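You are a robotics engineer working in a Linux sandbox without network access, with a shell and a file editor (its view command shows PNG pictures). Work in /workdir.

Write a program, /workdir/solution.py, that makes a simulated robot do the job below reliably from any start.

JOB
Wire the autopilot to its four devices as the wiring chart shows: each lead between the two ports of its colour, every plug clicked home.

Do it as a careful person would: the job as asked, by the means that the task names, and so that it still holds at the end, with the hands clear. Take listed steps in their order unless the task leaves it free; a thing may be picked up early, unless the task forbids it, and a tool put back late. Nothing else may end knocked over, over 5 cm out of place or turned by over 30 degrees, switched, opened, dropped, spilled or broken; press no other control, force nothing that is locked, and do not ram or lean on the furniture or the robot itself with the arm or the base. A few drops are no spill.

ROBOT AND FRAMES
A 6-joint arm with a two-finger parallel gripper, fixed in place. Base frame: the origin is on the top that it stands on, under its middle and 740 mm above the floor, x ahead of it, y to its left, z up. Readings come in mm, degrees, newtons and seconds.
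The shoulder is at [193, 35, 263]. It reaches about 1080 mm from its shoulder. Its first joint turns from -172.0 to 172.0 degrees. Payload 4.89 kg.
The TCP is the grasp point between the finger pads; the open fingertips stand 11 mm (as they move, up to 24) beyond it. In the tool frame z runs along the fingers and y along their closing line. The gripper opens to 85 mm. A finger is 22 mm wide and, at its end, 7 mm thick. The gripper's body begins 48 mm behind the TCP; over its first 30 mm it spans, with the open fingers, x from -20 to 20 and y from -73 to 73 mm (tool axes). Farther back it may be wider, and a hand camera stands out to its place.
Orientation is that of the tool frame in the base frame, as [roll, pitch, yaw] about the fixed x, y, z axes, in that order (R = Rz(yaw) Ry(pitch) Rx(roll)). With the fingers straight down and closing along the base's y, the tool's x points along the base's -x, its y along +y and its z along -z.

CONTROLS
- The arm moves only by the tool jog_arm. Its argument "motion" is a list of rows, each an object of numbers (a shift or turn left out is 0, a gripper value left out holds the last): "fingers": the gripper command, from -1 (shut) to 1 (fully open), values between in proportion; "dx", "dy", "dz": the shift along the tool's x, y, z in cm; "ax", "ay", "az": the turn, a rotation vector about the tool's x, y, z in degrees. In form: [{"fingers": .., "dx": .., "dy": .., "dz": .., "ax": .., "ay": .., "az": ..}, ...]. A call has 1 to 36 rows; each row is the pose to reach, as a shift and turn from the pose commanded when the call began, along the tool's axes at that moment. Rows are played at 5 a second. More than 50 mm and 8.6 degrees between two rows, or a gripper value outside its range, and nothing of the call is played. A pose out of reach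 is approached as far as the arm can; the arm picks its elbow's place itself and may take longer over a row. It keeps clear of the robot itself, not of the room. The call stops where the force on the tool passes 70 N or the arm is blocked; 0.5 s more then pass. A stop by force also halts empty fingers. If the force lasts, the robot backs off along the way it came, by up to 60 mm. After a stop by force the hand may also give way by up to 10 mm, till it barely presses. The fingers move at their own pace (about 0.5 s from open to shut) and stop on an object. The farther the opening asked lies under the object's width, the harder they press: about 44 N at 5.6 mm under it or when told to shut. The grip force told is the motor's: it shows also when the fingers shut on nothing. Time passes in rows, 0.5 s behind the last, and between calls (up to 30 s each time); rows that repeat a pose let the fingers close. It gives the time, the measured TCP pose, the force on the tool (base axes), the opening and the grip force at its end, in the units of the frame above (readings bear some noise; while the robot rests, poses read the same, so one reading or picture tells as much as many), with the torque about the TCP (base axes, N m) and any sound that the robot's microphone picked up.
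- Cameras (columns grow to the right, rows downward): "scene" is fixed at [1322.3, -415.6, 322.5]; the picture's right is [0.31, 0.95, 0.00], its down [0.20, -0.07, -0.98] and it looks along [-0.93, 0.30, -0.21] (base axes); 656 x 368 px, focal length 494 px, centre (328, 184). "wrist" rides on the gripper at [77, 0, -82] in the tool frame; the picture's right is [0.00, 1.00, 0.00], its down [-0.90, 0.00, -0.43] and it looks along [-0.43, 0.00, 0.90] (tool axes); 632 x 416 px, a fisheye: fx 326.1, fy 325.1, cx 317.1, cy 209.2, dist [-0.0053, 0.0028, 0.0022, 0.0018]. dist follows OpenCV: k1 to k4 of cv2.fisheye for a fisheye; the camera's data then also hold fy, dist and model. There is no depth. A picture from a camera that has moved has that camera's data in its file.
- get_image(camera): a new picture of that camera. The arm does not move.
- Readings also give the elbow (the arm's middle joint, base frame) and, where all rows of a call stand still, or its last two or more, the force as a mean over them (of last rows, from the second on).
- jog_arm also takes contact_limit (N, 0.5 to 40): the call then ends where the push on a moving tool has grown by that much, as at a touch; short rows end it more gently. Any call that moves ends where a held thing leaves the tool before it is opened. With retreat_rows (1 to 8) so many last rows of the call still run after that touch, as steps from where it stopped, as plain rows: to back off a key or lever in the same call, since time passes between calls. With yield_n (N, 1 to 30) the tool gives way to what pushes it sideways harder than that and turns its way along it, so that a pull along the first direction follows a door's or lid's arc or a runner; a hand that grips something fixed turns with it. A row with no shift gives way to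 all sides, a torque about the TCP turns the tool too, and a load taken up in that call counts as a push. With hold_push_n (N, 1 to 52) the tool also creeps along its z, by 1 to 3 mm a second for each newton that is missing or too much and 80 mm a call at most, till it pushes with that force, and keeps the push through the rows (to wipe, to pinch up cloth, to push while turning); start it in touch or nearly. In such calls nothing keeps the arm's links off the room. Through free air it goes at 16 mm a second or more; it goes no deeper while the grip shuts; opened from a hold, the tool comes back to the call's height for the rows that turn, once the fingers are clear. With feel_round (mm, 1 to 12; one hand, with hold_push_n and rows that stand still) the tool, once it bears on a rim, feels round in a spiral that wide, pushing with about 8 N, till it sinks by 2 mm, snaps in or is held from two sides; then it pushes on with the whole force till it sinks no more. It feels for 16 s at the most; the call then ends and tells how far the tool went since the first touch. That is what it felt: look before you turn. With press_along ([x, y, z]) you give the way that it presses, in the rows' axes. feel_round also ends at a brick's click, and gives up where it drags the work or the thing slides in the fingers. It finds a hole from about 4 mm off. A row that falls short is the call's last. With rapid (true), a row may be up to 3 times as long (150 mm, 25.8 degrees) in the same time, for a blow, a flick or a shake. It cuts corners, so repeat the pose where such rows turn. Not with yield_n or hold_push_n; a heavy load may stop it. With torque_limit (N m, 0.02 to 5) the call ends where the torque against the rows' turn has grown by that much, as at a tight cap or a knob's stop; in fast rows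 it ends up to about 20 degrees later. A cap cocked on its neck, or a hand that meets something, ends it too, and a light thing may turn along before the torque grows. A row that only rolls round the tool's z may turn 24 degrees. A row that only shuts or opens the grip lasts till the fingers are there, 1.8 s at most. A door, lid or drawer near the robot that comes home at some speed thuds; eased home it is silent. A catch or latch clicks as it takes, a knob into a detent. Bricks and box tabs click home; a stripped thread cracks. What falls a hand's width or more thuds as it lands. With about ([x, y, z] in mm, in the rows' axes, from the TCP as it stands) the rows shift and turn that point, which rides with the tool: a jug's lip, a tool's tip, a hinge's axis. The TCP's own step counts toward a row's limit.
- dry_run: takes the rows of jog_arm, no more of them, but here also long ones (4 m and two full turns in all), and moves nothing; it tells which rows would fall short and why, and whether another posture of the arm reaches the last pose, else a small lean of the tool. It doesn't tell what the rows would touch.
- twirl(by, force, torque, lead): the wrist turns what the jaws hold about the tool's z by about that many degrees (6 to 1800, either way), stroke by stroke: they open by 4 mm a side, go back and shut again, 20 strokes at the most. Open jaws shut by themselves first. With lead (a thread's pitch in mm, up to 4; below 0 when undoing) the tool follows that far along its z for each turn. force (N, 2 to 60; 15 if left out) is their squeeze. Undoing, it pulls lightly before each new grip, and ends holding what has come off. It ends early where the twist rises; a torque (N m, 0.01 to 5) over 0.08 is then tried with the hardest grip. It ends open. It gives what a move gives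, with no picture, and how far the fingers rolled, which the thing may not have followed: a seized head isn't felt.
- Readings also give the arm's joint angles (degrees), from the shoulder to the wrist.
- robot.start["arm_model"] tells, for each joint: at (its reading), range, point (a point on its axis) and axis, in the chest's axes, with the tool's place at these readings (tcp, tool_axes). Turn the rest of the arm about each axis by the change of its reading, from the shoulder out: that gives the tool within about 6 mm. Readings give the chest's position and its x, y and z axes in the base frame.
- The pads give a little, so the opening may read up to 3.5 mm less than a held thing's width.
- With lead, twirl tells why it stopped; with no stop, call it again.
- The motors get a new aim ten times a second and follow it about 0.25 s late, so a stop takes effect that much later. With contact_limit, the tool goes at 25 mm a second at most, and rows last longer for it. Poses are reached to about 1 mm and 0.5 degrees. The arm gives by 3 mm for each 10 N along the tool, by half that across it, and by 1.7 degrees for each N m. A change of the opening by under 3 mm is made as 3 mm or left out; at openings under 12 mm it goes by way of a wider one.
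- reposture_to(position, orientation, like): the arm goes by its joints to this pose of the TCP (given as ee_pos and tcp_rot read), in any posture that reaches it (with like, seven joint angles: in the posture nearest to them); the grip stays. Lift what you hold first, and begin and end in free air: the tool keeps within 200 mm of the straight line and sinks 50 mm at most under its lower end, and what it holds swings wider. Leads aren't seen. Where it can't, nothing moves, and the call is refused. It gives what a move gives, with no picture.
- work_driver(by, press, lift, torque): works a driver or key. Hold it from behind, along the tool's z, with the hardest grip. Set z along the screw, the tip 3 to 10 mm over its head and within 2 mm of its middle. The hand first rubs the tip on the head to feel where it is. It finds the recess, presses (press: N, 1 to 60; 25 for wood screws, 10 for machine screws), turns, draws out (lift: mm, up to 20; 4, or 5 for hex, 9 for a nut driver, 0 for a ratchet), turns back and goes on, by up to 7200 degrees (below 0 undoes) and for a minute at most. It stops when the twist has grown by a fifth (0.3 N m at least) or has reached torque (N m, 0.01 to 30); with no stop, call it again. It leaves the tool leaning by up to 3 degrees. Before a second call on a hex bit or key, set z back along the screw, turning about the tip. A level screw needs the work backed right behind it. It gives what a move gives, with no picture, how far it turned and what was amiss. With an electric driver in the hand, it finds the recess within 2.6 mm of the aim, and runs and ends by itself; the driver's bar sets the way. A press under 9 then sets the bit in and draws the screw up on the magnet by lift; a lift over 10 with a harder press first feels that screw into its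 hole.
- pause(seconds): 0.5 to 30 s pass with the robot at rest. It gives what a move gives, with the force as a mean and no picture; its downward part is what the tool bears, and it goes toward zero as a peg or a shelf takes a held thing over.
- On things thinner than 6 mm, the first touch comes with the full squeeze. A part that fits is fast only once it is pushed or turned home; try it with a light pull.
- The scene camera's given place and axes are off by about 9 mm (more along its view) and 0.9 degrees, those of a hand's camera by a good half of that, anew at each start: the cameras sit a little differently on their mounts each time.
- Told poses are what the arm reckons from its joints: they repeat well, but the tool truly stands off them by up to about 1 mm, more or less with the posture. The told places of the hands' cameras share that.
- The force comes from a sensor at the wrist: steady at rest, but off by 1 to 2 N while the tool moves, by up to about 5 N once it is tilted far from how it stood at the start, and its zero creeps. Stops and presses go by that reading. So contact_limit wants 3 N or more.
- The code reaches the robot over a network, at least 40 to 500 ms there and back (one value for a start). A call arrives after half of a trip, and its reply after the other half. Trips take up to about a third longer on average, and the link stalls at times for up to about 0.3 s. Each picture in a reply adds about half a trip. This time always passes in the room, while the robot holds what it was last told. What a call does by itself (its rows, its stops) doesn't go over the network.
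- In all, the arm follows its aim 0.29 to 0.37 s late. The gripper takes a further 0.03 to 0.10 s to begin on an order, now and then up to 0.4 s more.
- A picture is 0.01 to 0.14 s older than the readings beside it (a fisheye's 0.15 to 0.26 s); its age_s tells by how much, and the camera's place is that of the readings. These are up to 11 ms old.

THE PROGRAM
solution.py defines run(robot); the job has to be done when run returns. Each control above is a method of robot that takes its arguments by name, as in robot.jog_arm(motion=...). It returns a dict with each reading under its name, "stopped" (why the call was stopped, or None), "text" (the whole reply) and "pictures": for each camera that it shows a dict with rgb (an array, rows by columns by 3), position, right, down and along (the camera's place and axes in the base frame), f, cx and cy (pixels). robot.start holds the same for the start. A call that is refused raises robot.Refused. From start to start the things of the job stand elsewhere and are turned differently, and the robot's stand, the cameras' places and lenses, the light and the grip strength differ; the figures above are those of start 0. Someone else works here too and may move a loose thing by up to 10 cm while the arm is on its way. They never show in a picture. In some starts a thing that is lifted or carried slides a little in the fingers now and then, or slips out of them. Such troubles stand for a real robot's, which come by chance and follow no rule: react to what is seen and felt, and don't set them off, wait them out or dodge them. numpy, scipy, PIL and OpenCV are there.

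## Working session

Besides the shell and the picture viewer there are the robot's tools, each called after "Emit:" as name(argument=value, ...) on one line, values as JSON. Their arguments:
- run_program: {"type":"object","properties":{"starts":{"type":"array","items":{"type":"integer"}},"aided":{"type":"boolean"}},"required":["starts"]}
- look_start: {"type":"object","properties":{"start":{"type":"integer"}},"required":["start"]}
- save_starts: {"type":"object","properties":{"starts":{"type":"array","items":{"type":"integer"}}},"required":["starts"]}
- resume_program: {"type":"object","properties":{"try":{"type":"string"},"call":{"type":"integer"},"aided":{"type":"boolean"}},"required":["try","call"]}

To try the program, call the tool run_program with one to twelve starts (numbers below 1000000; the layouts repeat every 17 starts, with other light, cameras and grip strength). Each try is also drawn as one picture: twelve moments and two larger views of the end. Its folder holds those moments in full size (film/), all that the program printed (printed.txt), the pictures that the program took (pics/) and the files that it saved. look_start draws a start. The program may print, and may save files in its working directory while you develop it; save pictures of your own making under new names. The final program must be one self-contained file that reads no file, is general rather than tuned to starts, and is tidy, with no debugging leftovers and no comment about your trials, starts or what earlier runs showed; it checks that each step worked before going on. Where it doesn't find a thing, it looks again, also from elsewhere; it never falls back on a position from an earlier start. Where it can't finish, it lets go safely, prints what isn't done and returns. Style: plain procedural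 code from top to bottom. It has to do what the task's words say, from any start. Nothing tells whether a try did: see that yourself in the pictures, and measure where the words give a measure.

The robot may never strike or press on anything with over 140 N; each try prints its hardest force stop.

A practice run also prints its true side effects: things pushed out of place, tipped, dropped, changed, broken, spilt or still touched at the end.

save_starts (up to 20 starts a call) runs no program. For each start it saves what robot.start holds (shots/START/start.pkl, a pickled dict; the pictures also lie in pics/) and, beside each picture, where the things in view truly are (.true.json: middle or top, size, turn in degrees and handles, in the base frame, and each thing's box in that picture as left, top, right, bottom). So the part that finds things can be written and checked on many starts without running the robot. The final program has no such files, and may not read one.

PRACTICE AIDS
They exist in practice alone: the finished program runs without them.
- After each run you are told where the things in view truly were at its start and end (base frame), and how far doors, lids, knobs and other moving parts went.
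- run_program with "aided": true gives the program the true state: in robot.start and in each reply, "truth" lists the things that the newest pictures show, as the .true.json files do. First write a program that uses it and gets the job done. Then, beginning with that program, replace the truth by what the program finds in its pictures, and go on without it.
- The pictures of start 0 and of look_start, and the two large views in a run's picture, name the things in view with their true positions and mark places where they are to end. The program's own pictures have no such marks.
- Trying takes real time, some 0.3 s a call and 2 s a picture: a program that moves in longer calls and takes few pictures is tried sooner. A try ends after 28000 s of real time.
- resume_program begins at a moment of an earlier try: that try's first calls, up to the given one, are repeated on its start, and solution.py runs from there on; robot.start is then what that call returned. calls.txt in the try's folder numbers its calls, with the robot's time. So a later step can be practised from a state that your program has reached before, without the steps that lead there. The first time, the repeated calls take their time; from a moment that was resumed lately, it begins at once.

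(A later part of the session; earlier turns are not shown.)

```bash
cd /workdir; cat src/a_core.py
```

```text
"""Wire the autopilot to its four devices, plug by plug, with the wrist camera.

The rig is found by the coloured labels over its ports, which also serve to calibrate the camera.
From then on all places are in the rig's frame: the origin is on the table under the middle of the
port faces, x runs along the rail, y into the ports and z up.
A hand pose is [x, y, z, heading, tilt, roll]: the fingers lean by tilt from straight down toward heading,
close across the heading and carry the camera on their leading side; roll turns all that about the heading.
"""
from types import SimpleNamespace

import cv2
import numpy as np
from scipy.optimize import least_squares
from scipy.spatial.transform import Rotation

# Plug bodies in mm; every body is BODY long, with a boot behind it and a metal tip before it.
PLUGS = {
    'yellow': dict(width=16, height=13, tip=13, round=False),
    'blue': dict(width=16, height=12, tip=9, round=False),
    'green': dict(width=13, height=13, tip=14, round=True),
    'red': dict(width=13, height=13, tip=10, round=True),
}
BODY = 30
BOOT = 10

# Ports from left to right: colour, device, place on the rail, width and height of the label's middle.
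PORTS = [dict(colour=colour, device=device, x=x, label_width=width, label_z=z)
         for colour, device, x, width, z in (
             ('yellow', 'lidar', -260, 44, 53.5), ('blue', 'camera', -155, 44, 53.5),
             ('yellow', 'autopilot', -60, 36, 55), ('blue', 'autopilot', -20, 36, 55),
             ('green', 'autopilot', 20, 36, 55), ('red', 'autopilot', 60, 36, 55),
             ('green', 'radio', 155, 44, 53.5), ('red', 'power', 260, 44, 53.5))]
PORT_Z = 40
LABEL_HEIGHT = 9
HOME_WITHIN = 2

# Points of the tool: the camera, and the corner of the fingertips that is lowest when the hand tilts.
CAMERA = np.array([77, 0, -82])
CORNER = np.array([-11, 0, 24])

INTO_RIG = 90
UP = np.array([0., 0., 1.])

S = SimpleNamespace()


# ---------------------------------------------------------------- moving

def unit(heading):
    return np.array([np.cos(np.radians(heading)), np.sin(np.radians(heading)), 0.])


def wrapped(angle, middle=0):
    return (angle - middle + 180) % 360 - 180 + middle


def hand_axes(heading, tilt, roll):
    return Rotation.from_euler('ZXY', [heading, roll, -tilt], degrees=True).as_matrix() * [1, -1, -1]


def pose_of(place, axes):
    heading, roll, lean = Rotation.from_matrix(axes * [1, -1, -1]).as_euler('ZXY', degrees=True)
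    return np.array([*place, wrapped(heading, 120), -lean, roll])


def pose_with(point, place, heading, tilt, roll=0):
    """The hand pose that puts this point of the tool at this place."""
    return np.array([*(np.asarray(place) - hand_axes(heading, tilt, roll) @ point), heading, tilt, roll])


def shifted(pose, shift):
    return pose + [*shift, 0, 0, 0]


def at_height(pose, z):
    return shifted(pose, (z - pose[2]) * UP)


def measured():
    """The place and the axes of the tool at the last reading."""
    turn = Rotation.from_euler('xyz', S.reply['tcp_rot'], degrees=True).as_matrix()
    return S.axes.T @ (np.array(S.reply['ee_pos']) - S.origin), S.axes.T @ turn


def aimed():
    return pose_of(*S.aim)


def force():
    return S.axes.T @ np.array(S.reply['wrist_force'])


def steps_through(way, step, turn):
    steps, last = [], aimed()
    for pose in way:
        change = np.asarray(pose, float) - last
        count = int(np.ceil(max(1, np.linalg.norm(change[:3]) / step, np.linalg.norm(change[3:]) / turn)))
        steps += [last + change * k / count for k in range(1, count + 1)]
        last = steps[-1]
    return steps


def rows_for(steps):
    place, axes = S.aim
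    rows = []
    for pose in steps:
        shift = axes.T @ (pose[:3] - place) / 10
        turn = Rotation.from_matrix(axes.T @ hand_axes(*pose[3:])).as_rotvec(degrees=True)
        rows.append(dict(zip(('dx', 'dy', 'dz', 'ax', 'ay', 'az'), map(float, [*shift, *turn]))))
    return rows


def reachable(*way):
    steps = steps_through(way, 1000, 60)
    return 'every row is in reach' in S.robot.dry_run(motion=rows_for(steps))['text']


def trust_reading(share):
    """Shift the reckoned aim toward the measured pose, which scatters round it."""
    (place, axes), (seen_place, seen_axes) = S.aim, measured()
    turn = Rotation.from_matrix(axes.T @ seen_axes) ** share
    S.aim = place + share * (seen_place - place), axes @ turn.as_matrix()


def move(*way, step=35, rest=1, opening=None, **options):
    """Move through the given poses; tells whether the hand got to the last one."""
    steps = steps_through(way, step, 7)
    steps += [steps[-1]] * rest
    while steps:
        part, steps = steps[:36], steps[36:]
        rows = rows_for(part)
        if opening is not None:
            rows[0]['fingers'] = opening / 42.5 - 1
        S.reply = S.robot.jog_arm(motion=rows, **options)
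        S.aim = part[-1][:3], hand_axes(*part[-1][3:])
        if S.reply['stopped'] or 'out of reach' in S.reply['text']:
            S.aim, S.readings = measured(), 1
            return False
    if rest and np.linalg.norm(force()) < 4:
        S.readings = min(S.readings + 1, 6)
        trust_reading(1 / S.readings)
    return True


def travel(pose, height=130, **options):
    """Go to a pose, crossing over at this height at least; tells whether the hand got there."""
    way = [at_height(end, max(end[2], height)) for end in (aimed(), pose)]
    return move(*way, pose, **options)


def wrist_flipped():
    return S.reply['joint angles'][5] * S.robot.start['joint angles'][5] < 0


def flip_wrist(pose):
    """Go to this pose in free air with the wrist turned the other way, if the arm can."""
    like = list(S.reply['joint angles'])
    like[4:] = wrapped(like[4] + 180, 100), -like[5], wrapped(like[6] + 180)
    place = S.origin + S.axes @ pose[:3]
    turn = Rotation.from_matrix(S.axes @ hand_axes(*pose[3:])).as_euler('xyz', degrees=True)
    try:
        S.reply = S.robot.reposture_to(position=place.tolist(), orientation=turn.tolist(), like=like)
    except S.robot.Refused:
        return
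    S.aim, S.readings = measured(), 1


def set_fingers(opening):
    move(aimed(), rest=3, opening=opening)
    return S.reply['grip_width']


def holding_plug():
    return 8 < S.reply['grip_width'] < 18


# ---------------------------------------------------------------- seeing

def tints(rgb):
    """For each lead colour, how strongly each pixel shows it: about 1 on the colour itself, 0 on grey."""
    r, g, b = np.moveaxis(rgb.astype(np.float32), -1, 0)
    level = np.maximum(np.maximum(r, g), b) + 15
    return {'yellow': (np.minimum(r, g) - b - np.maximum(0, np.abs(r - g) - 0.3 * level)) / level / 0.55,
            'blue': (b - np.maximum(r, g)) / level / 0.38,
            'green': (g - np.maximum(r, b)) / level / 0.42,
            'red': (r - np.maximum(g, b) - np.maximum(0, g - b)) / level / 0.58}


def placed(view, mount, origin, axes):
    """The view with its camera corrected by mount (shift, turn) and given in the frame origin, axes."""
    told = view['told']
    told_axes = np.column_stack([told['right'], told['down'], told['along']])
    turn = Rotation.from_rotvec(mount[3:], degrees=True).as_matrix()
    return dict(view, place=axes.T @ (told['position'] + told_axes @ mount[:3] - origin),
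                axes=axes.T @ told_axes @ turn)


def look():
    told = S.robot.get_image(camera='wrist')['pictures']['wrist']
    return placed(dict(told=told, tints=tints(told['rgb'])), S.mount, S.origin, S.axes)


def fisheye_stretch(told, angle):
    return np.polyval([*told['dist'][::-1], 1], angle ** 2)


def project(view, points):
    told = view['told']
    x, y, z = np.moveaxis((points - view['place']) @ view['axes'], -1, 0)
    off = np.hypot(x, y) + 1e-9
    angle = np.arctan2(off, z)
    scale = angle * fisheye_stretch(told, angle) / off
    return np.stack([told['cx'] + told['f'] * scale * x, told['cy'] + told['fy'] * scale * y], -1)


def in_picture(view, points):
    pixels = project(view, points)
    size = np.array(view['told']['rgb'].shape[1::-1])
    return bool(np.all((pixels > 1) & (pixels < size - 2)) and np.linalg.norm(pixels - size / 2, axis=-1).max() < 335)


def on_level(view, pixels, z):
    """Where the rays through these pixels meet the level z."""
    told = view['told']
    x, y = (pixels[:, 0] - told['cx']) / told['f'], (pixels[:, 1] - told['cy']) / told['fy']
    off = np.hypot(x, y) + 1e-9
    angle = off / fisheye_stretch(told, off)
    rays = np.column_stack([x * np.sin(angle) / off, y * np.sin(angle) / off, np.cos(angle)]) @ view['axes'].T
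    return view['place'] + rays * ((z - view['place'][2]) / np.minimum(rays[:, 2:], -1e-3))


def sample(view, points, colour):
    """The colour's tint at a grid of points."""
    pixels = project(view, points).astype(np.float32)
    return cv2.remap(view['tints'][colour], pixels[..., 0], pixels[..., 1], cv2.INTER_LINEAR)


# ---------------------------------------------------------------- plugs on the table

def table_map(view, xs, ys, z=7):
    """Soft masks of the four colours on the level z, as seen from above with one cell for each mm."""
    x, y = np.meshgrid(np.arange(*xs), np.arange(*ys))
    points = np.stack([x, y, np.full(x.shape, z)], -1).astype(float)
    masks = {colour: np.clip((sample(view, points, colour) - 0.25) / 0.35, 0, 1) for colour in PLUGS}
    return dict(masks=masks, corner=np.array([xs[0], ys[0]]))


def plug_pattern(colour, heading):
    """Weights of a plug's body, of its boot and of the bare table around them."""
    y, x = np.mgrid[-32:33, -32:33]
    ahead = unit(heading)
    along, across = x * ahead[0] + y * ahead[1], np.abs(y * ahead[0] - x * ahead[1])
    half = PLUGS[colour]['width'] / 2
    body = (np.abs(along) < BODY / 2) & (across < half - 0.5)
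    boot = (along < -BODY / 2) & (along > -BODY / 2 - BOOT - 4) & (across < 3)
    around = ((np.abs(along) < BODY / 2 + 9) & (across < half + 6)
              & ~((np.abs(along) < BODY / 2 + 1) & (across < half + 1)) & ~((along < 0) & (across < 5)))
    return [(part / part.sum()).astype(np.float32) for part in (body, boot, around)]


def spot_plugs(table, colour):
    """Plugs of this colour in a table map, the clearest first."""
    own = table['masks'][colour]
    hidden = np.max([mask for other, mask in table['masks'].items() if other != colour], axis=0)
    maybe = np.maximum(own, 0.5 * hidden)
    thick = cv2.blur(own, (11, 11))
    found = []
    while thick.max() > 0.55 and len(found) < 12:
        row, column = np.unravel_index(thick.argmax(), thick.shape)
        own_near, maybe_near = (cv2.getRectSubPix(mask, (97, 97), (int(column), int(row))) for mask in (own, maybe))
        best = dict(score=-1)
        for heading in range(0, 360, 6):
            body, boot, around = plug_pattern(colour, heading)
            score = (cv2.matchTemplate(maybe_near, 0.8 * body + 0.2 * boot, cv2.TM_CCORR)
                     - cv2.matchTemplate(own_near, around, cv2.TM_CCORR))
            _, top, _, cell = cv2.minMaxLoc(score)
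            if top > best['score']:
                middle = table['corner'] + [column, row] + cell - 16
                best = dict(score=top, colour=colour, heading=wrapped(heading, 120), pitch=0,
                            middle=np.array([*middle, PLUGS[colour]['height'] / 2]))
        cv2.circle(thick, (int(column), int(row)), 14, 0, -1)
        found.append(best)
    plugs = []
    for plug in sorted(found, key=lambda plug: -plug['score']):
        if plug['score'] > 0.55 and all(np.linalg.norm(plug['middle'] - other['middle']) > 13 for other in plugs):
            plugs.append(plug)
    return plugs


def plug_axes(plug):
    """Columns: toward the tip, to the left, up."""
    ahead = unit(plug['heading']) * np.cos(np.radians(plug['pitch'])) + UP * np.sin(np.radians(plug['pitch']))
    left = unit(plug['heading'] + 90)
    return np.column_stack([ahead, left, np.cross(ahead, left)])


def plug_solids(colour):
    """Corner points of the body and of the boot, in the plug's axes."""
    kind = PLUGS[colour]
    angles = np.radians(np.arange(0, 360, 15))
    ring = np.column_stack([0 * angles, np.cos(angles), np.sin(angles)])
    if kind['round']:
        body = np.concatenate([ring * kind['width'] / 2 + [end * BODY / 2, 0, 0] for end in (-1, 1)])
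    else:
        signs = np.array([[a, b, c] for a in (-1, 1) for b in (-1, 1) for c in (-1, 1)])
        half = np.array([BODY, kind['width'], kind['height']]) / 2
        body = np.concatenate([signs * (half - 1.5 * (1 - axis)) for axis in np.eye(3)])
    return body, np.concatenate([ring * 4.2 - [BODY / 2, 0, 0], ring * 2.8 - [BODY / 2 + BOOT, 0, 0]])


def outside(view, plug, pixels):
    """How many pixels each of these lies outside the plug's outline; below 0 inside."""
    axes, distances = plug_axes(plug), []
    for solid in plug_solids(plug['colour']):
        corners = project(view, plug['middle'] + solid @ axes.T)
        corners = corners[cv2.convexHull(corners.astype(np.float32), returnPoints=False)[:, 0]]
        normals = (np.roll(corners, -1, axis=0) - corners) @ [[0, -1], [1, 0]]
        normals /= np.linalg.norm(normals, axis=1, keepdims=True) + 1e-9
        distances.append((pixels @ normals.T - np.sum(corners * normals, axis=1)).max(axis=1))
    return np.minimum(*distances)


def changed(plug, change):
    return dict(plug, middle=plug['middle'] + plug_axes(plug) @ change[:3],
                heading=plug['heading'] + change[3], pitch=plug['pitch'] + change[4])


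def edge_pixels(view, plug, band):
    """The pixels near the plug's outline that no other lead hides, and how much of its colour each shows."""
    middle = project(view, plug['middle'])
    per_mm = view['told']['f'] / np.linalg.norm(plug['middle'] - view['place'])
    rows, columns = np.indices(view['told']['rgb'].shape[:2])
    cord = project(view, plug['middle'] - (BODY / 2 + BOOT + 5) * plug_axes(plug)[:, 0])
    others = np.max([tint for colour, tint in view['tints'].items() if colour != plug['colour']], axis=0)
    usable = ((np.hypot(columns - middle[0], rows - middle[1]) < 30 * per_mm)
              & (np.hypot(columns - cord[0], rows - cord[1]) > 8 * per_mm)
              & (cv2.dilate(others, np.ones((3, 3))) < 0.4))
    pixels = np.column_stack([columns[usable], rows[usable]]).astype(float)
    tint, distance = view['tints'][plug['colour']][usable], outside(view, plug, pixels)
    level = max(0.6, np.percentile(tint[distance < 0], 70)) if np.any(distance < 0) else 1
    near = np.abs(distance) < band * per_mm
    return pixels[near], np.clip((tint[near] / level - 0.2) / 0.6, 0, 1)


def fit_plug(plug, views, leeway):
    """Fit the plug's outline to the views. leeway: how far it may be off along, across, up, in heading and pitch.

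    The result's 'misfit' is the share of the pixels near the outline that disagree.
    """
    guess = np.zeros(6)
    for band, softness in ((7, 6), (4, 3), (2.5, 2)):
        edges = [(view, *edge_pixels(view, changed(plug, guess), band)) for view in views]

        def misses(trial):
            swell = 1.5 * np.tanh(trial[5] / 1.5)
            parts = [0.5 - 0.5 * np.tanh((outside(view, changed(plug, trial), pixels) - swell) * 2 / softness) - shown
                     for view, pixels, shown in edges]
            return np.concatenate([*parts, 2 * trial / [*leeway, 0.5]])

        fit = least_squares(misses, guess, loss='linear', diff_step=None, xtol=1e-3, ftol=1e-4, max_nfev=15)
        guess = fit.x
    wrong = np.abs(fit.fun[:-6]) > 0.6
    return dict(changed(plug, guess), misfit=wrong.mean() if len(wrong) > 50 else 1, swell=guess[5])
```

```bash
cd /workdir; cat src/b_rig.py
```

```text
# ---------------------------------------------------------------- finding the rig

def find_leads():
    """Sweep the bench from high up; gives the middle of the plugs and the way they point."""
    start = aimed()
    move(at_height(start, max(start[2], 380)), opening=85)
    sightings, plugs = [], []
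    for azimuth in (-25, -45, -5, -65, 15, -85, 35, -105, 55, -125, 75):
        place = 560 * unit(azimuth) + 460 * UP
        pose = pose_with(CAMERA, place, azimuth + 90, 25)
        if not (reachable(pose) and move(pose, rest=3)):
            continue
        x, y = place[:2].astype(int)
        table = table_map(look(), (x - 480, x + 480), (y - 480, y + 480))
        seen = [plug for colour in PLUGS for plug in spot_plugs(table, colour)]
        # Only what lies on the table is at the same place in two views; the chart's drawings are not.
        for plug in seen:
            if any(same_plug(plug, other) for other in sightings) and not any(same_plug(plug, other) for other in plugs):
                plugs.append(plug)
        sightings += seen
        if len(plugs) >= 6:
            break
    if len(plugs) < 2:
        return None
    way = sum(unit(plug['heading']) for plug in plugs)
    return np.mean([plug['middle'] for plug in plugs], axis=0), np.degrees(np.arctan2(way[1], way[0]))


def same_plug(one, other):
    return one['colour'] == other['colour'] and np.linalg.norm(one['middle'] - other['middle']) < 22


def spot_rig(view):
    """Match coloured patches to the row of labels; gives the rig's x, y and turn, or None."""
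    patches = {}
    for colour in PLUGS:
        mask = cv2.morphologyEx((view['tints'][colour] > 0.35).astype(np.uint8), cv2.MORPH_CLOSE, np.ones((3, 5)))
        _, _, stats, middles = cv2.connectedComponentsWithStats(mask)
        area = stats[:, cv2.CC_STAT_AREA]
        places = on_level(view, middles[(area > 12) & (area < 1500)], 54)
        patches[colour] = places[:, 0] + 1j * places[:, 1]
    if min(map(len, patches.values())) == 0:
        return None
    best, least = None, 2.5
    for k, left in enumerate(PORTS):
        for right in PORTS[k + 1:]:
            if right['x'] - left['x'] < 200:
                continue
            for a in patches[left['colour']]:
                for b in patches[right['colour']]:
                    along = (b - a) / (right['x'] - left['x'])
                    if abs(abs(along) - 1) > 0.1:
                        continue
                    middle = a - along * left['x']
                    misses = sum(min(1, (np.abs(patches[port['colour']] - middle - along * port['x']).min() / 12) ** 2)
                                 for port in PORTS)
                    if misses < least:
                        best, least = np.array([middle.real, middle.imag, np.degrees(np.angle(along))]), misses
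    return best


def label_middle(port):
    return np.array([port['x'], 0, port['label_z']])


def measure_label(view, port):
    """The middle of the port's label on the plane of the faces, or None if it is not seen whole."""
    cell = 0.25
    corners = [[side * (port['label_width'] / 2 + 3), 0, rise] for side in (-1, 1) for rise in (-8, 8)]
    if not in_picture(view, label_middle(port) + corners):
        return None
    x, z = np.meshgrid(np.arange(-42, 42.1, cell), np.arange(-20, 20.1, cell))
    tint = sample(view, label_middle(port) + np.stack([x, 0 * x, z], -1), port['colour'])
    level = np.percentile(tint, 98)
    if level < 0.45:
        return None
    mask = cv2.morphologyEx((tint > level / 2).astype(np.uint8), cv2.MORPH_CLOSE, np.ones((13, 25)))
    outlines, _ = cv2.findContours(mask, cv2.RETR_EXTERNAL, cv2.CHAIN_APPROX_NONE)
    outline = cv2.convexHull(max(outlines, key=cv2.contourArea))
    moments = cv2.moments(outline)
    width = np.ptp(outline[..., 0]) * cell
    height = moments['m00'] * cell ** 2 / max(width, 1)
    if abs(width / port['label_width'] - 1) > 0.09 or abs(height - LABEL_HEIGHT) > 2.5:
        return None
    return label_middle(port) + [x.min() + moments['m10'] / moments['m00'] * cell, 0,
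                                 z.min() + moments['m01'] / moments['m00'] * cell]


def rig_frame(rig):
    return np.array([rig[0], rig[1], 0.]), Rotation.from_euler('z', rig[2], degrees=True).as_matrix()


def fit_rig(views, rig, mount):
    """Fit the rig's place and the camera's place on its mount to the labels in the views."""
    sightings = []
    for view in views:
        view = placed(view, mount, *rig_frame(rig))
        labels = [(port, measure_label(view, port)) for port in PORTS]
        pairs = [(label_middle(port), project(view, seen)) for port, seen in labels if seen is not None]
        if pairs:
            sightings.append((view, *map(np.array, zip(*pairs))))

    def misses(guess):
        parts = [(project(placed(view, guess[3:], *rig_frame(guess[:3])), points) - pixels).ravel()
                 for view, points, pixels in sightings]
        return np.concatenate([*parts, 0.3 * guess[3:] / [5, 5, 8, 0.6, 0.6, 0.6]])

    fit = least_squares(misses, np.concatenate([rig, mount]), loss='soft_l1', f_scale=0.5)
    count = sum(len(points) for _, points, _ in sightings)
    return fit.x[:3], fit.x[3:], count, np.sqrt(np.mean(fit.fun ** 2))


def use_frame(rig):
    place, axes = S.origin + S.axes @ S.aim[0], S.axes @ S.aim[1]
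    S.origin, S.axes = rig_frame(rig)
    S.aim = S.axes.T @ (place - S.origin), S.axes.T @ axes


def find_rig():
    """Find the rig, calibrate the camera on it and change to its frame; tells whether that worked."""
    use_frame([0, 0, 0])
    S.mount = np.zeros(6)
    leads = find_leads()
    if leads is None:
        return False
    middle, heading = leads
    rig = None
    for turn, back, height in ((0, 150, 280), (-30, 150, 280), (30, 150, 280), (0, 70, 270), (0, 240, 300),
                               (-60, 120, 300), (60, 120, 300)):
        way = wrapped(heading + turn, 120)
        pose = pose_with(CAMERA, [*(middle - back * unit(way))[:2], height], way, 55)
        if reachable(pose) and travel(pose, 340, rest=3):
            views = [look()]
            rig = spot_rig(views[0])
            if rig is not None:
                break
    if rig is None:
        return False
    use_frame(rig)
    for x, y, z, heading, tilt in ((0, -190, 190, 90, 65), (-110, -140, 170, 120, 58), (-170, -110, 170, 90, 42),
                                   (-110, -110, 170, 55, 52), (0, -150, 160, 90, 72), (0, -100, 170, 90, 38),
                                   (110, -110, 170, 125, 52), (110, -140, 170, 60, 58), (190, -100, 170, 90, 38)):
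        pose = pose_with(CAMERA, [x, y, z], heading, tilt)
        if reachable(pose) and move(pose, rest=3):
            views.append(look())
            rig, S.mount, _, _ = fit_rig(views, rig, S.mount)
            use_frame(rig)
    rig, S.mount, count, miss = fit_rig(views[1:], rig, S.mount)
    use_frame(rig)
    print(f'   rig at {np.round(rig, 1)}, from {count} label sightings that agree to {miss:.2f} px')
    return count >= 16 and miss < 1.5
```

```bash
cd /workdir; cat src/c_plan.py
```

```text
# ---------------------------------------------------------------- choosing a grip

def seated_plug(port):
    return dict(colour=port['colour'], middle=np.array([port['x'], -BODY / 2, PORT_Z]), heading=INTO_RIG, pitch=0)


def hand_points(opening):
    """Points on the fingers, the gripper and the camera, in the tool's axes."""
    half, points = opening / 2, []
    for z, depth, inner, outer in ((24, 11, half, half + 7), (12, 11, half, half + 7), (0, 11, half, half + 8),
                                   (-14, 14, half, half + 14), (-30, 20, half, half + 24), (-48, 20, 0, half + 34),
                                   (-75, 36, 0, 62), (-110, 56, 0, 45), (-160, 48, 0, 48), (-220, 55, 0, 55)):
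        points += [(x, side * y, z) for x in np.linspace(-depth, depth, 5)
                   for y in np.linspace(inner, outer, 3) for side in (-1, 1)]
    points += [(x, y, z) for x in (60, 94) for y in (-17, 0, 17) for z in (-65, -99)]
    return np.array(points, float)


def hand_clear(pose, opening):
    """Whether the hand keeps off the devices, the aerials, the chart and the plugs that are in."""
    points = pose[:3] + hand_points(opening) @ hand_axes(*pose[3:]).T
    boxes = [([-305, -2, -9], [305, 95, 92]), ([110, 8, 0], [200, 55, 142]), ([-350, 95, 0], [350, 400, 275])]
    boxes += [([port['x'] - 10, -48, PORT_Z - 9], [port['x'] + 10, 0, PORT_Z + 9]) for port in S.seated]
    return not any(np.all((points > low) & (points < high), axis=1).any() for low, high in boxes)


def grip_on(plug, tilt, twist=0):
    """A hand pose round the plug's body that leaves the front of the body free."""
    along = BODY / 2 - 4.5 - 22 * np.cos(np.radians(tilt))
    corner = plug['middle'] + plug_axes(plug) @ [along, 0, 1 - PLUGS[plug['colour']]['height'] / 2]
    corner[2] = max(corner[2], 1)
    return pose_with(CORNER, corner, plug['heading'] + twist, tilt + plug['pitch'])


def in_hand(plug, pose):
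    """The plug as the fingers have it at this pose: its middle in the tool's axes, and the tilt that levels it."""
    middle = hand_axes(*pose[3:]).T @ (plug['middle'] - pose[:3]) * [1, 0, 1]
    return dict(colour=plug['colour'], middle=middle, tilt=pose[4] - plug['pitch'])


def hand_for(held, middle):
    """The hand pose that holds the plug level, with its middle here."""
    return pose_with(held['middle'], middle, INTO_RIG, held['tilt'])


def held_plug(held):
    place, axes = measured()
    pose = pose_of(place, axes)
    return dict(colour=held['colour'], middle=place + axes @ held['middle'], heading=pose[3], pitch=pose[4] - held['tilt'])


def cover(table, colours, middle, heading, along, across):
    """How many square mm of these colours lie in a strip on each side of a line."""
    a, b = np.meshgrid(np.arange(*along), np.concatenate([np.arange(*across), -np.arange(*across)]))
    cells = (middle[:2] - table['corner'] + a[..., None] * unit(heading)[:2]
             + b[..., None] * unit(heading + 90)[:2]).astype(np.float32)
    return sum(cv2.remap(table['masks'][colour], cells[..., 0], cells[..., 1], cv2.INTER_LINEAR).sum()
               for colour in colours)


def clutter(table, colour, pose, width, opening):
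    """How much cord the fingers would press on or pinch at this pose, besides the thing that they are to take."""
    corner = pose[:3] + hand_axes(*pose[3:]) @ CORNER
    along = (-5, min(24, 4 + 7 / np.tan(np.radians(max(pose[4], 5)))))
    others = [other for other in PLUGS if other != colour]
    return (cover(table, others, corner, pose[3], along, (0.5, opening / 2 + 8))
            + cover(table, [colour], corner, pose[3], along, (min(width / 2 + 4, opening / 2), opening / 2 + 8)))


def way_clear(pose, opening):
    return all(hand_clear(shifted(pose, rise * UP), opening) for rise in range(0, 80, 10))


def free_grips(plug, port, table):
    """Free grips from which the plug can go straight into the port, the best first: (pose, opening, pose at home)."""
    width, grips = PLUGS[plug['colour']]['width'], []
    for tilt in (35, 28, 42, 20, 50, 14, 10):
        for twist in (0, -15, 15):
            pose = grip_on(plug, tilt, twist)
            home = hand_for(in_hand(plug, pose), seated_plug(port)['middle'])
            for opening in (width + 13, width + 7)[:1 if twist else 2]:
                mess = clutter(table, plug['colour'], pose, width, opening)
                if mess < 14 and hand_clear(home, width + 8) and way_clear(pose, opening):
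                    cost = mess + abs(tilt - 35) / 3 + abs(twist) / 2 + 3 * (opening < width + 10)
                    grips.append((cost, pose, opening, home))
    return [grip[1:] for grip in sorted(grips, key=lambda grip: grip[0])]


def way_in(home):
    return [shifted(home, shift) for shift in ([0, -35, 22], [0, -20, 0], [0, 14, 0])]


def cramped(port):
    """Whether the port is too near to the robot for the wrist as it is turned now."""
    plug = seated_plug(port)
    return not any(reachable(*way_in(grip_on(plug, tilt))) for tilt in (35, 20))


def choose_grip(plug, port, table):
    for pose, opening, home in free_grips(plug, port, table):
        if reachable(shifted(pose, 70 * UP), pose, shifted(pose, 60 * UP), *way_in(home)):
            return pose, opening
    return None


def follow_lead(plug, table):
    """Places on the plug and on along its cord: (mm behind the plug's middle, place, heading toward the tip)."""
    heading = plug['heading']
    line = [(behind, plug['middle'] - behind * unit(heading), heading) for behind in range(-5, 26, 6)]
    others = [colour for colour in PLUGS if colour != plug['colour']]

    def shown(way):
        strip = line[-1][1], way, (-16, -2), (0.5, 2)
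        return min(1, (cover(table, [plug['colour']], *strip) + 0.4 * cover(table, others, *strip)) / 56)

    while line[-1][0] < 150:
        heading += max(range(-40, 41, 5), key=lambda turn: shown(heading + turn) - abs(turn) / 300)
        if shown(heading) < 0.25:
            break
        line.append((line[-1][0] + 6, line[-1][1] - 6 * unit(heading), wrapped(heading, 120)))
    return line


def holds_at(plug, table, behind, place, heading):
    """Ways to take the lead at this place on its body or its cord: (cost, pose, opening).

    Where other cords lie beside the body, the fingertips stay above them.
    """
    width = PLUGS[plug['colour']]['width'] if behind < 20 else 6
    others = [colour for colour in PLUGS if colour != plug['colour']]
    for way in (heading, heading + 180):
        for tilt in (12, 25, 0, 40):
            for opening in (width + 12, width + 7):
                pose = pose_with(CORNER, place * [1, 1, 0] + UP, wrapped(way, 120), tilt)
                mess = clutter(table, plug['colour'], pose, width, opening)
                cost = abs(behind - 13) / 2 + abs(tilt - 12) / 3 + 8 * (opening < width + 10) + 20 * (way != heading)
                yield cost + 2 * mess + 90 * (behind > 20), pose, opening
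                if behind < 20 and tilt == 0:
                    across = cover(table, others, place, way, (-2, 24), (0.5, width / 2))
                    yield cost + 60 + across + mess / 10, shifted(pose, 4 * UP), opening


def choose_hold(plug, table):
    """The best place to take the lead by, other than those tried before: (pose, opening, mm behind, heading), or None."""
    line, holds = follow_lead(plug, table), []
    for k, (behind, place, _) in enumerate(line):
        heading = line[max(k - 1, 0)][2]
        for cost, pose, opening in holds_at(plug, table, behind, place, heading) if not 20 < behind < 40 else []:
            tried = sum(np.linalg.norm(pose[:3] - other) < 20 for other in S.tried)
            if -50 < pose[3] + wrapped(INTO_RIG - heading) < 290 and way_clear(pose, opening):
                holds.append((cost + 50 * tried, pose, opening, behind, heading))
    for _, pose, *rest in sorted(holds, key=lambda hold: hold[0])[:150]:
        if reachable(shifted(pose, 70 * UP), pose, shifted(pose, 60 * UP)):
            return pose, *rest
    return None


# ---------------------------------------------------------------- choosing the order

def open_ports(colour):
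    return [port for port in PORTS if port['colour'] == colour and port not in S.seated]


def mate_of(plug, plugs):
    return next((other for other in plugs if other is not plug and other['colour'] == plug['colour']), None)


def cord_course(plug, port, plugs):
    """Points along which the lead is likely to lie once this plug is in this port."""
    mate = mate_of(plug, plugs)
    ends = [other['x'] for other in S.seated if other['colour'] == plug['colour']]
    course = [[port['x'], 0], [port['x'], -125]]
    if ends:
        depth = -235 + 0.4 * abs(ends[0] - port['x'])
        course += [[0.7 * port['x'] + 0.3 * ends[0], depth], [0.3 * port['x'] + 0.7 * ends[0], depth], [ends[0], -125]]
    elif mate:
        course.append((mate['middle'] - 130 * unit(mate['heading']))[:2])
    return np.concatenate([np.linspace(a, b, 25) for a, b in zip(course, course[1:])])


def burial(place, course):
    """From 0 to 1, how surely a cord on this course would be in the way of gripping a plug at this place."""
    return float(np.clip((42 - np.linalg.norm(course - place[:2], axis=1).min()) / 20, 0, 1))


def pieces(table, colour):
    count, labels, stats, _ = cv2.connectedComponentsWithStats((table['masks'][colour] > 0.2).astype(np.uint8))
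    return [(labels == k).astype(np.uint8) for k in range(1, count) if stats[k, cv2.CC_STAT_AREA] > 60]


def underpasses(table, lower, upper):
    """Places where the lead of one colour passes under that of another, which there cuts it into pieces."""
    near = sum((cv2.dilate(piece, np.ones((31, 31))) for piece in pieces(table, lower)), 0 * table['masks'][lower])
    return np.argwhere((near > 1) & (sum(pieces(table, upper)) > 0))[:, ::-1] + table['corner']


def hooked(plug, colour, table):
    """Whether the plug's cord is the lower one where it first crosses the lead of this colour."""
    under, over = (np.linalg.norm(underpasses(table, *pair) - plug['middle'][:2], axis=1).min(initial=1000)
                   for pair in ((plug['colour'], colour), (colour, plug['colour'])))
    return under < over


def side_of(port):
    """1 for the right one of a lead's two ports, -1 for the left one."""
    return np.sign(sum(port['x'] - other['x'] for other in PORTS if other['colour'] == port['colour']))


def free_spots(plug, plugs, table, job=None):
    """Places where the plug, pointing at the rig, would lie free and out of this job's way: (cost, place), best first."""
    mate = mate_of(plug, plugs)
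    ends = [port for port in PORTS if port['colour'] == plug['colour']]
    ports = open_ports(plug['colour']) or ends
    port = ports[-1] if mate and mate['middle'][0] < plug['middle'][0] else ports[0]
    other_end = next(end for end in ends if end is not port)
    limit = mate['middle'][0] if mate else other_end['x']
    taken, course = list(S.seated), None
    if job:
        taken.append(job[1])
        if job[0] is mate:
            limit = job[1]['x']
        else:
            course = cord_course(*job, plugs)
    cords = sum(mask for colour, mask in table['masks'].items() if colour != plug['colour'])
    mess = sum(weight * cv2.boxFilter(cords, -1, size, normalize=False) for weight, size in ((1, (64, 85)), (2, (48, 50))))
    spots = []
    for x in range(-310, 311, 10):
        for y in range(-190, -64, 15):
            spot = np.array([x, y, PLUGS[plug['colour']]['height'] / 2])
            cost = mess[y - table['corner'][1], x - table['corner'][0]] + 1.2 * abs(y + 70)
            cost += sum(300 if other in taken else 80 for other in PORTS if other is not port and abs(other['x'] - x) < 38)
            cost += 300 * (side_of(port) * (x - limit) < 38) + 3 * max(0, abs(x - limit) - 210)
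            cost += 600 * burial(spot, course) if course is not None else 0
            spots.append((cost + 0.6 * np.linalg.norm(spot - plug['middle']) + 0.2 * abs(x - port['x']), spot))
    return sorted(spots, key=lambda spot: spot[0])


def in_the_way(plug, port, plugs):
    """The plugs to park before this one goes into this port: those that its cord would cover, and a mate it would pass."""
    course, mate = cord_course(plug, port, plugs), mate_of(plug, plugs)
    covered = [other for other in plugs if other['colour'] != plug['colour'] and burial(other['middle'], course) > 0.4]
    passed = mate and side_of(port) * (port['x'] - mate['middle'][0]) < 32
    return covered + [mate] if passed else covered


def job_cost(plug, port, plugs, table):
    """How much trouble it is likely to make to put this plug into this port next."""
    mate, course = mate_of(plug, plugs), cord_course(plug, port, plugs)
    others = [other for other in plugs if other['colour'] != plug['colour']]
    cost = 0.5 * sum(burial(other['middle'], course) for other in others) + 1.5 * (not free_grips(plug, port, table))
    for other in in_the_way(plug, port, plugs):
        cost += 0.6 * (other is mate) + free_spots(other, plugs, table, (plug, port))[0][0] / 150
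    if mate and side_of(port) * (plug['middle'][0] - mate['middle'][0]) < 0:
        cost += 6
    left, right = sorted([plug['middle'][0], port['x']])
    passed = {other['colour'] for other in others if left < other['middle'][0] < right}
    cost += sum(2.5 for colour in passed if hooked(plug, colour, table))
    return cost + 0.2 * (mate is None) - 0.5 * plug['score']


def next_job(table, plugs, tries):
    """The loose plug and the open port to do next."""
    jobs = [(plug, port) for plug in plugs for port in open_ports(plug['colour'])]
    return min(jobs, key=lambda job: job_cost(*job, plugs, table) + 0.7 * tries[job[1]['x']])
```

```bash
cd /workdir; cat src/d_work.py
```

```text
# ---------------------------------------------------------------- looking about

def turn_wrist(port, flipped):
    """Have the wrist flipped or as it was at first, turning it at a safe place before this port."""
    for share, y, z in ((0.77, -200, 200), (0.65, -180, 180), (0.55, -170, 160), (0.85, -220, 190)):
        pose = np.array([share * port['x'], y, z, INTO_RIG, 10, 0])
        if wrist_flipped() != flipped and reachable(pose) and travel(pose, height=0 if aimed()[2] > 90 else 95):
            flip_wrist(pose)
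            print('   flip', S.reply['joint angles'])


def look_from(poses, height=130):
    """A view from the first of these poses that the hand can take, or None."""
    for pose in poses:
        if hand_clear(pose, 85) and reachable(pose) and travel(pose, height, rest=3, opening=85):
            return look()
    return None


def overview(x, y):
    """Look at the table before the rig from above; gives the table map and the loose plugs in it."""
    view = look_from(pose_with(CAMERA, [x * share, y, 320], INTO_RIG, 30) for share in (1, 0.5, 0)) or look()
    table = table_map(view, (-560, 560), (-420, 30))
    taken = on_level(view, project(view, np.array([seated_plug(port)['middle'] for port in PORTS])), 7)
    plugs = []
    for colour in PLUGS:
        if open_ports(colour):
            plugs += [plug for plug in spot_plugs(table, colour) if plug['middle'][1] < -5
                      and np.linalg.norm(taken - plug['middle'], axis=1).min() > 15][:len(open_ports(colour))]
    return table, plugs


def examine(plug):
    """Look at a plug from close by and from two sides; gives its pose and the table map round it, or None."""
    views = []
    for aside in (60, -60, 0, 100, -100):
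        place = (plug['middle'] + aside * unit(plug['heading'] + 90) - 10 * unit(plug['heading']))[:2]
        leans = (np.clip(plug['heading'], 60, 120), 22), (INTO_RIG, 35), (120, 40)
        view = look_from((pose_with(CAMERA, [*place, 195], *lean) for lean in leans), height=80)
        views += [view] if view else []
        if len(views) == 2:
            break
    if not views:
        return None
    x, y = plug['middle'][:2].astype(int)
    maps = [table_map(view, (x - 190, x + 190), (y - 190, y + 190), z=5) for view in views]
    near = [other for table in maps for other in spot_plugs(table, plug['colour'])
            if np.linalg.norm(other['middle'] - plug['middle']) < 20]
    if not near:
        return None
    flat = max(near, key=lambda other: other['score'])
    plug = fit_plug(flat, views, [6, 6, 6, 15, 10])
    print('   seen', plug['middle'].round(1), np.round([plug['heading'], plug['pitch'], plug['misfit']], 2).tolist(), len(views))
    if abs(plug['pitch']) < 3 and plug['middle'][2] < flat['middle'][2] + 2.5:
        plug = fit_plug(flat, views, [6, 6, 1e-3, 15, 1e-3])
    masks = {colour: np.max([table['masks'][colour] for table in maps], axis=0) for colour in PLUGS}
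    return plug, dict(maps[0], masks=masks)


def inspect_ports(ports):
    """Look at neighbouring ports from close by; gives (plug, port) for each that holds a plug, home or not."""
    x, found = np.mean([port['x'] for port in ports]), {}
    for shift, y, tilt in ((0, -55, 35), (30, -70, 42), (-25, -45, 35), (50, -90, 45)):
        view = look_from([pose_with(CAMERA, [x + shift, y, 200], INTO_RIG, tilt)])
        for port in ports if view else []:
            label = project(view, label_middle(port) + [[-30, 0, -8], [30, 0, -8], [30, 0, 30], [-30, 0, 30]])
            for tint in view['tints'].values():
                cv2.fillConvexPoly(tint, label.astype(np.int32), 1)
            plug = fit_plug(seated_plug(port), [view], [8, 1, 0.3, 3, 1])
            print('   port', port['x'], (plug['middle'] - seated_plug(port)['middle']).round(1), round(plug['misfit'], 2))
            if plug['misfit'] < 0.15 and plug['middle'][1] < -BODY / 2 + 4:
                found.setdefault(port['x'], (plug, port))
        if view and all(port['x'] in found for port in ports if port in S.seated):
            break
    return list(found.values())


# ---------------------------------------------------------------- handling one plug

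def check_held(held, view):
    """The held plug with its place in the fingers as the view shows it, or None if it is not there."""
    expected = held_plug(held)
    seen = fit_plug(expected, [view], [8, 1, 1e-3, 2, 1e-3])
    slide = (seen['middle'] - expected['middle']) @ plug_axes(expected)
    print('   held', slide[:2].round(2), np.round([seen['heading'] - expected['heading'], seen['misfit'], seen['swell']], 2))
    if seen['misfit'] > 0.2:
        return None
    place, axes = measured()
    return dict(held, middle=axes.T @ (seen['middle'] - place))


def come_down(plug, pose, opening):
    """Bring the open fingers down to this pose, unless the plug has been moved meanwhile."""
    travel(shifted(pose, 55 * UP), height=80, opening=opening, rest=3)
    again = fit_plug(plug, [look()], [4, 4, 1e-3, 6, 1e-3])
    print('   again', (again['middle'] - plug['middle']).round(1), round(again['misfit'], 2), pose.round(), opening)
    if again['misfit'] > 0.3 or np.linalg.norm(again['middle'] - plug['middle']) > 4.5:
        return False
    if move(shifted(pose, 16 * UP), step=8, contact_limit=6):
        move(pose, step=2.5, contact_limit=6)
    print('   down', (aimed() - pose).round(1), force().round(1))
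    return aimed()[2] < pose[2] + 3


def let_go(opening):
    set_fingers(opening)
    move(shifted(aimed(), 60 * UP - 12 * unit(aimed()[3])), step=15)


def pick_up(plug, pose, opening):
    """Grip the plug; gives how it is held, or None."""
    if not come_down(plug, pose, opening):
        return None
    width = set_fingers(0)
    print('   width', width, S.reply['gripper_force'])
    if abs(width - PLUGS[plug['colour']]['width']) > 1.5:
        return None
    return check_held(in_hand(plug, pose_of(*measured())), look())


def draw_out(plug):
    """Raise what is gripped a little and, if the plug lies close to the rig, draw it out from under things."""
    tip = plug['middle'] + (BODY / 2 + PLUGS[plug['colour']]['tip']) * unit(plug['heading'])
    overhang = 60 if any(abs(port['x'] - tip[0]) < 30 for port in S.seated) else 12
    back = max(0, tip[1] + overhang, plug['middle'][1] + 30)
    start = aimed()
    return move(shifted(start, [0, 0, 2]), shifted(start, [0, -back, 6]), step=6, rest=0, contact_limit=7)


def lay_down(spots, behind, heading, low):
    """Lay the plug on the first spot within reach, turned toward the rig as far as the wrist allows.

    The lead is held this far behind the plug's middle, where it has this heading, by fingertips that were this low.
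    """
    drop = 0 if behind < 20 else behind + 20
    start, turn = aimed(), wrapped(INTO_RIG - heading)
    for share in (1, 0.6, 0.3):
        ahead = unit(heading + share * turn)
        for _, spot in spots[:25]:
            for lean in (0, 20):
                corner = spot * [1, 1, 0] - (behind + 0.15 * drop) * ahead + (low + 2 + 0.05 * drop + lean / 3) * UP
                end = pose_with(CORNER, corner, start[3] + share * turn, start[4] + lean)
                touch = shifted(end, 0.8 * drop * ahead + (drop + 5) * UP)
                way = [at_height(pose, max(start[2], drop + 90)) for pose in (start, touch)] + [touch, end]
                if way_clear(end, 30) and hand_clear(touch, 30) and reachable(*way):
                    print('   lay', spot, behind, share, lean)
                    move(*way, step=6, contact_limit=7)
                    return np.linalg.norm(aimed()[:3] - end[:3]) < 12
    return False


def shift_plug(plug, near, spots):
    """Take a plug by its body or its cord to a free spot; tells whether there was a place to take it by."""
    hold = choose_hold(plug, near)
    if hold is None:
        print('   no hold')
        return False
    pose, opening, behind, heading = hold
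    S.tried.append(pose[:3])
    if come_down(plug, pose, opening):
        width = set_fingers(0)
        low = (pose[:3] + hand_axes(*pose[3:]) @ CORNER)[2]
        print('   cord', behind, width, round(low), pose[3:5].round())
        alone = 1 < width < (PLUGS[plug['colour']]['width'] + 1.5 if behind < 20 else 5.5)
        if alone and not (draw_out(plug) and lay_down(spots, behind, heading, low)):
            print('   tow stopped', S.reply['stopped'], force().round(1))
            lower()
    let_go(opening)
    return True


def lower():
    """Bring what is held down to the table, clear of the rig."""
    here = aimed()
    here[1] = min(here[1], -100)
    move(here, at_height(here, 32), step=5, contact_limit=7)


def tip_over(plug, spots):
    """Set a flat plug that was gripped on its side down rolled, to the left and right by turns, to fall flat."""
    place, axes = measured()
    middle = axes.T @ (plug['middle'] - place) * [1, 0, 1]
    tilt, S.roll = aimed()[4], -S.roll
    draw_out(plug)
    for _, spot in spots[:120:3]:
        upright, rolled = (pose_with(middle, [*spot[:2], 14 + tilt / 2], INTO_RIG, tilt, roll) for roll in (0, S.roll))
        away = shifted(rolled, -35 * hand_axes(*rolled[3:])[:, 2] + 10 * UP)
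        way = [at_height(aimed(), 90), at_height(upright, 90), shifted(rolled, 30 * UP), rolled]
        if hand_clear(rolled, 26) and hand_clear(away, 26) and reachable(*way, away):
            print('   tip', spot, S.roll)
            move(*way, step=6, contact_limit=7)
            set_fingers(PLUGS[plug['colour']]['height'] + 7)
            move(away, at_height(upright, 90), step=8)
            return
    lower()


def short_of_home(held):
    return -BODY / 2 - held_plug(held)['middle'][1]


def push_home(held):
    """Push the plug straight ahead, harder only while its tip is part way in the port; tells whether it clicked."""
    idle, clicked = force(), False
    for limit in (20, 30, 38):
        binding = (force() - idle) * [1, 0, 1]
        start = shifted(aimed(), 0.18 * binding * (np.linalg.norm(binding) > 1.5))
        move(shifted(start, [0, 1, 0]), shifted(start, [0, short_of_home(held) + 0.6 * limit, 0]),
             step=1.2, rest=0, contact_limit=limit)
        print('   push', limit, 'snap' in S.reply['text'], round(short_of_home(held), 1), (force() - idle).round(1))
        clicked |= 'snap' in S.reply['text']
        if not (holding_plug() and 1 < short_of_home(held) < PLUGS[held['colour']]['tip'] - 1.8):
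            break
    return clicked


def gate(port):
    """Where the middle of a plug is when its tip is just before this port."""
    return seated_plug(port)['middle'] - [0, PLUGS[port['colour']]['tip'] + 4, 0]


def carry(held, port):
    """Bring the gripped plug before the port; tells whether it got there."""
    before = hand_for(held, gate(port))
    over = shifted(before, [0, -14, 24])
    return (draw_out(held_plug(held))
            and move(at_height(aimed(), over[2]), over, step=8, rest=0, contact_limit=9)
            and move(before, step=5, rest=2, contact_limit=9))


def back_off(held, port):
    move(shifted(aimed(), [0, gate(port)[1] - 2 - held_plug(held)['middle'][1], 0]), step=3, rest=2)


def insert(held, port):
    """Push the plug that is held before the port home, aiming round about if it misses; tells whether it clicked."""
    gripped = held['middle']
    for aside, rise in ((0, 0), (0, -1.2), (0, 1.1), (0.9, 0), (-0.9, 0), (0, -2.4)):
        held = check_held(held, look()) if holding_plug() else None
        if held is None or np.linalg.norm(held['middle'] - gripped) > 3:
            break
        move(hand_for(held, gate(port) + [aside, 0, rise]), step=3)
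        if push_home(held):
            return True
        back_off(held, port)
    move(shifted(aimed(), [0, -20, 0]), step=5, contact_limit=9)
    return False


def plug_in(plug, port, grip, spots):
    """Take the plug with this grip and put it into the port; tells whether it clicked."""
    kind = PLUGS[plug['colour']]
    held = pick_up(plug, *grip)
    if held is None:
        S.gripped.append(plug['middle'])
        if not kind['round'] and abs(S.reply['grip_width'] - kind['height']) < 1:
            tip_over(plug, spots)
        let_go(grip[1])
        return False
    carried = carry(held, port)
    if not carried:
        print('   carry stopped', S.reply['stopped'], force().round(1))
    clicked = carried and insert(held, port)
    if not clicked and holding_plug() and not lay_down(spots, 7, aimed()[3], 1):
        lower()
    let_go(kind['width'] + 9)
    return clicked


def wire(plug, port, spots):
    """One try at putting this loose plug into this port, or else at getting it free; tells whether it clicked."""
    seen = examine(plug)
    if seen is None:
        print('   not seen')
        return False
    plug, near = seen
    stuck = sum(np.linalg.norm(plug['middle'] - other) < 8 for other in S.gripped) > 1
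    if not stuck and free_grips(plug, port, near):
        turn_wrist(port, port in S.cramped)
    grip = None if stuck else choose_grip(plug, port, near)
    clicked = grip is not None and plug_in(plug, port, grip, spots)
    turn_wrist(port, False)
    if grip is None:
        print('   no grip')
        shift_plug(plug, near, spots)
    return clicked


def press_in(plug, port):
    """Grip a plug that sits loosely or askew in its port, set it straight and push it on."""
    opening = PLUGS[plug['colour']]['width'] + 9
    turn_wrist(port, port in S.cramped)
    held = pick_up(plug, grip_on(plug, 14 if wrist_flipped() else 35), opening)
    if held is not None:
        move(hand_for(held, [port['x'], held_plug(held)['middle'][1], PORT_Z]), step=1)
        if not push_home(held) and short_of_home(held) > HOME_WITHIN:
            back_off(held, port)
            if not insert(held, port):
                lower()
    let_go(opening)
    turn_wrist(port, False)


# ---------------------------------------------------------------- the job

def survey():
    """The table map and the loose plugs; looks from further places while no plug is seen."""
    for x, y in ((0, -200), (-140, -150), (150, -150), (0, -100), (0, -300)):
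        table, plugs = overview(x, y)
        if plugs:
            break
    return table, plugs


def do_next(tries, parked):
    """Wire one more plug, or first park one that is in its way; tells whether there was anything to do."""
    table, plugs = survey()
    if not plugs:
        return False
    plug, port = next_job(table, plugs, tries)
    for other in in_the_way(plug, port, plugs):
        if parked[other['colour']] < 3:
            print(other['colour'], 'parked for', port['x'])
            parked[other['colour']] += 1
            seen = examine(other)
            if not (seen and shift_plug(*seen, free_spots(other, plugs, table, (plug, port)))):
                tries[port['x']] += 1
            return True
    print(port['colour'], port['device'])
    if wire(plug, port, free_spots(plug, plugs, table)):
        S.seated.append(port)
    else:
        tries[port['x']] += 1
    return True


def gap(plug, port):
    """How far a plug in this port is from sitting home and straight."""
    aside, ahead, _ = plug['middle'] - seated_plug(port)['middle']
    return max(0.5 - ahead, abs(aside) - 0.5)


def review_ports():
    """Push home what has been tugged out a little, and bring the list of seated plugs up to date by sight."""
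    for ports in (PORTS[:2], PORTS[2:6], PORTS[6:]):
        found = inspect_ports(ports)
        for _ in range(2):
            slack = [(plug, port) for plug, port in found if gap(plug, port) > 1]
            for plug, port in slack:
                print('review', port['x'], port in S.seated, plug['middle'].round(1))
                press_in(plug, port)
            found = inspect_ports(ports) if slack else found
        S.seated = ([port for port in S.seated if port not in ports]
                    + [port for plug, port in found if gap(plug, port) < HOME_WITHIN])
    print('review', len(S.seated))


def wire_all():
    move(at_height(aimed(), 130))
    S.cramped = [port for port in PORTS if cramped(port)]
    tries, parked = {port['x']: 0 for port in PORTS}, dict.fromkeys(PLUGS, 0)
    for _ in range(3):
        for _ in range(16):
            if len(S.seated) == len(PORTS) or not do_next(tries, parked):
                break
        review_ports()
        if len(S.seated) == len(PORTS):
            break
    print('DONE', len(S.seated), S.reply['clock'], list(tries.values()), list(parked.values()), len(S.cramped))


def run(robot):
    S.robot, S.reply, S.roll = robot, robot.start, -60
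    S.seated, S.tried, S.gripped = [], [], []
    S.origin, S.axes, S.mount = np.zeros(3), np.eye(3), np.zeros(6)
    S.aim, S.readings = measured(), 1
    try:
        if find_rig() or find_rig():
            wire_all()
        else:
            print('The rig was not found.')
    except robot.Refused as refusal:
        print('The robot refused a move:', refusal)
        S.aim = measured()
        if S.reply['grip_width'] < 18:
            lower()
            let_go(25)
    move(at_height(aimed(), max(aimed()[2], 200)))
    for port in PORTS:
        if port not in S.seated:
            print(f"Not done: the {port['colour']} lead is not clicked into the {port['device']}.")
```

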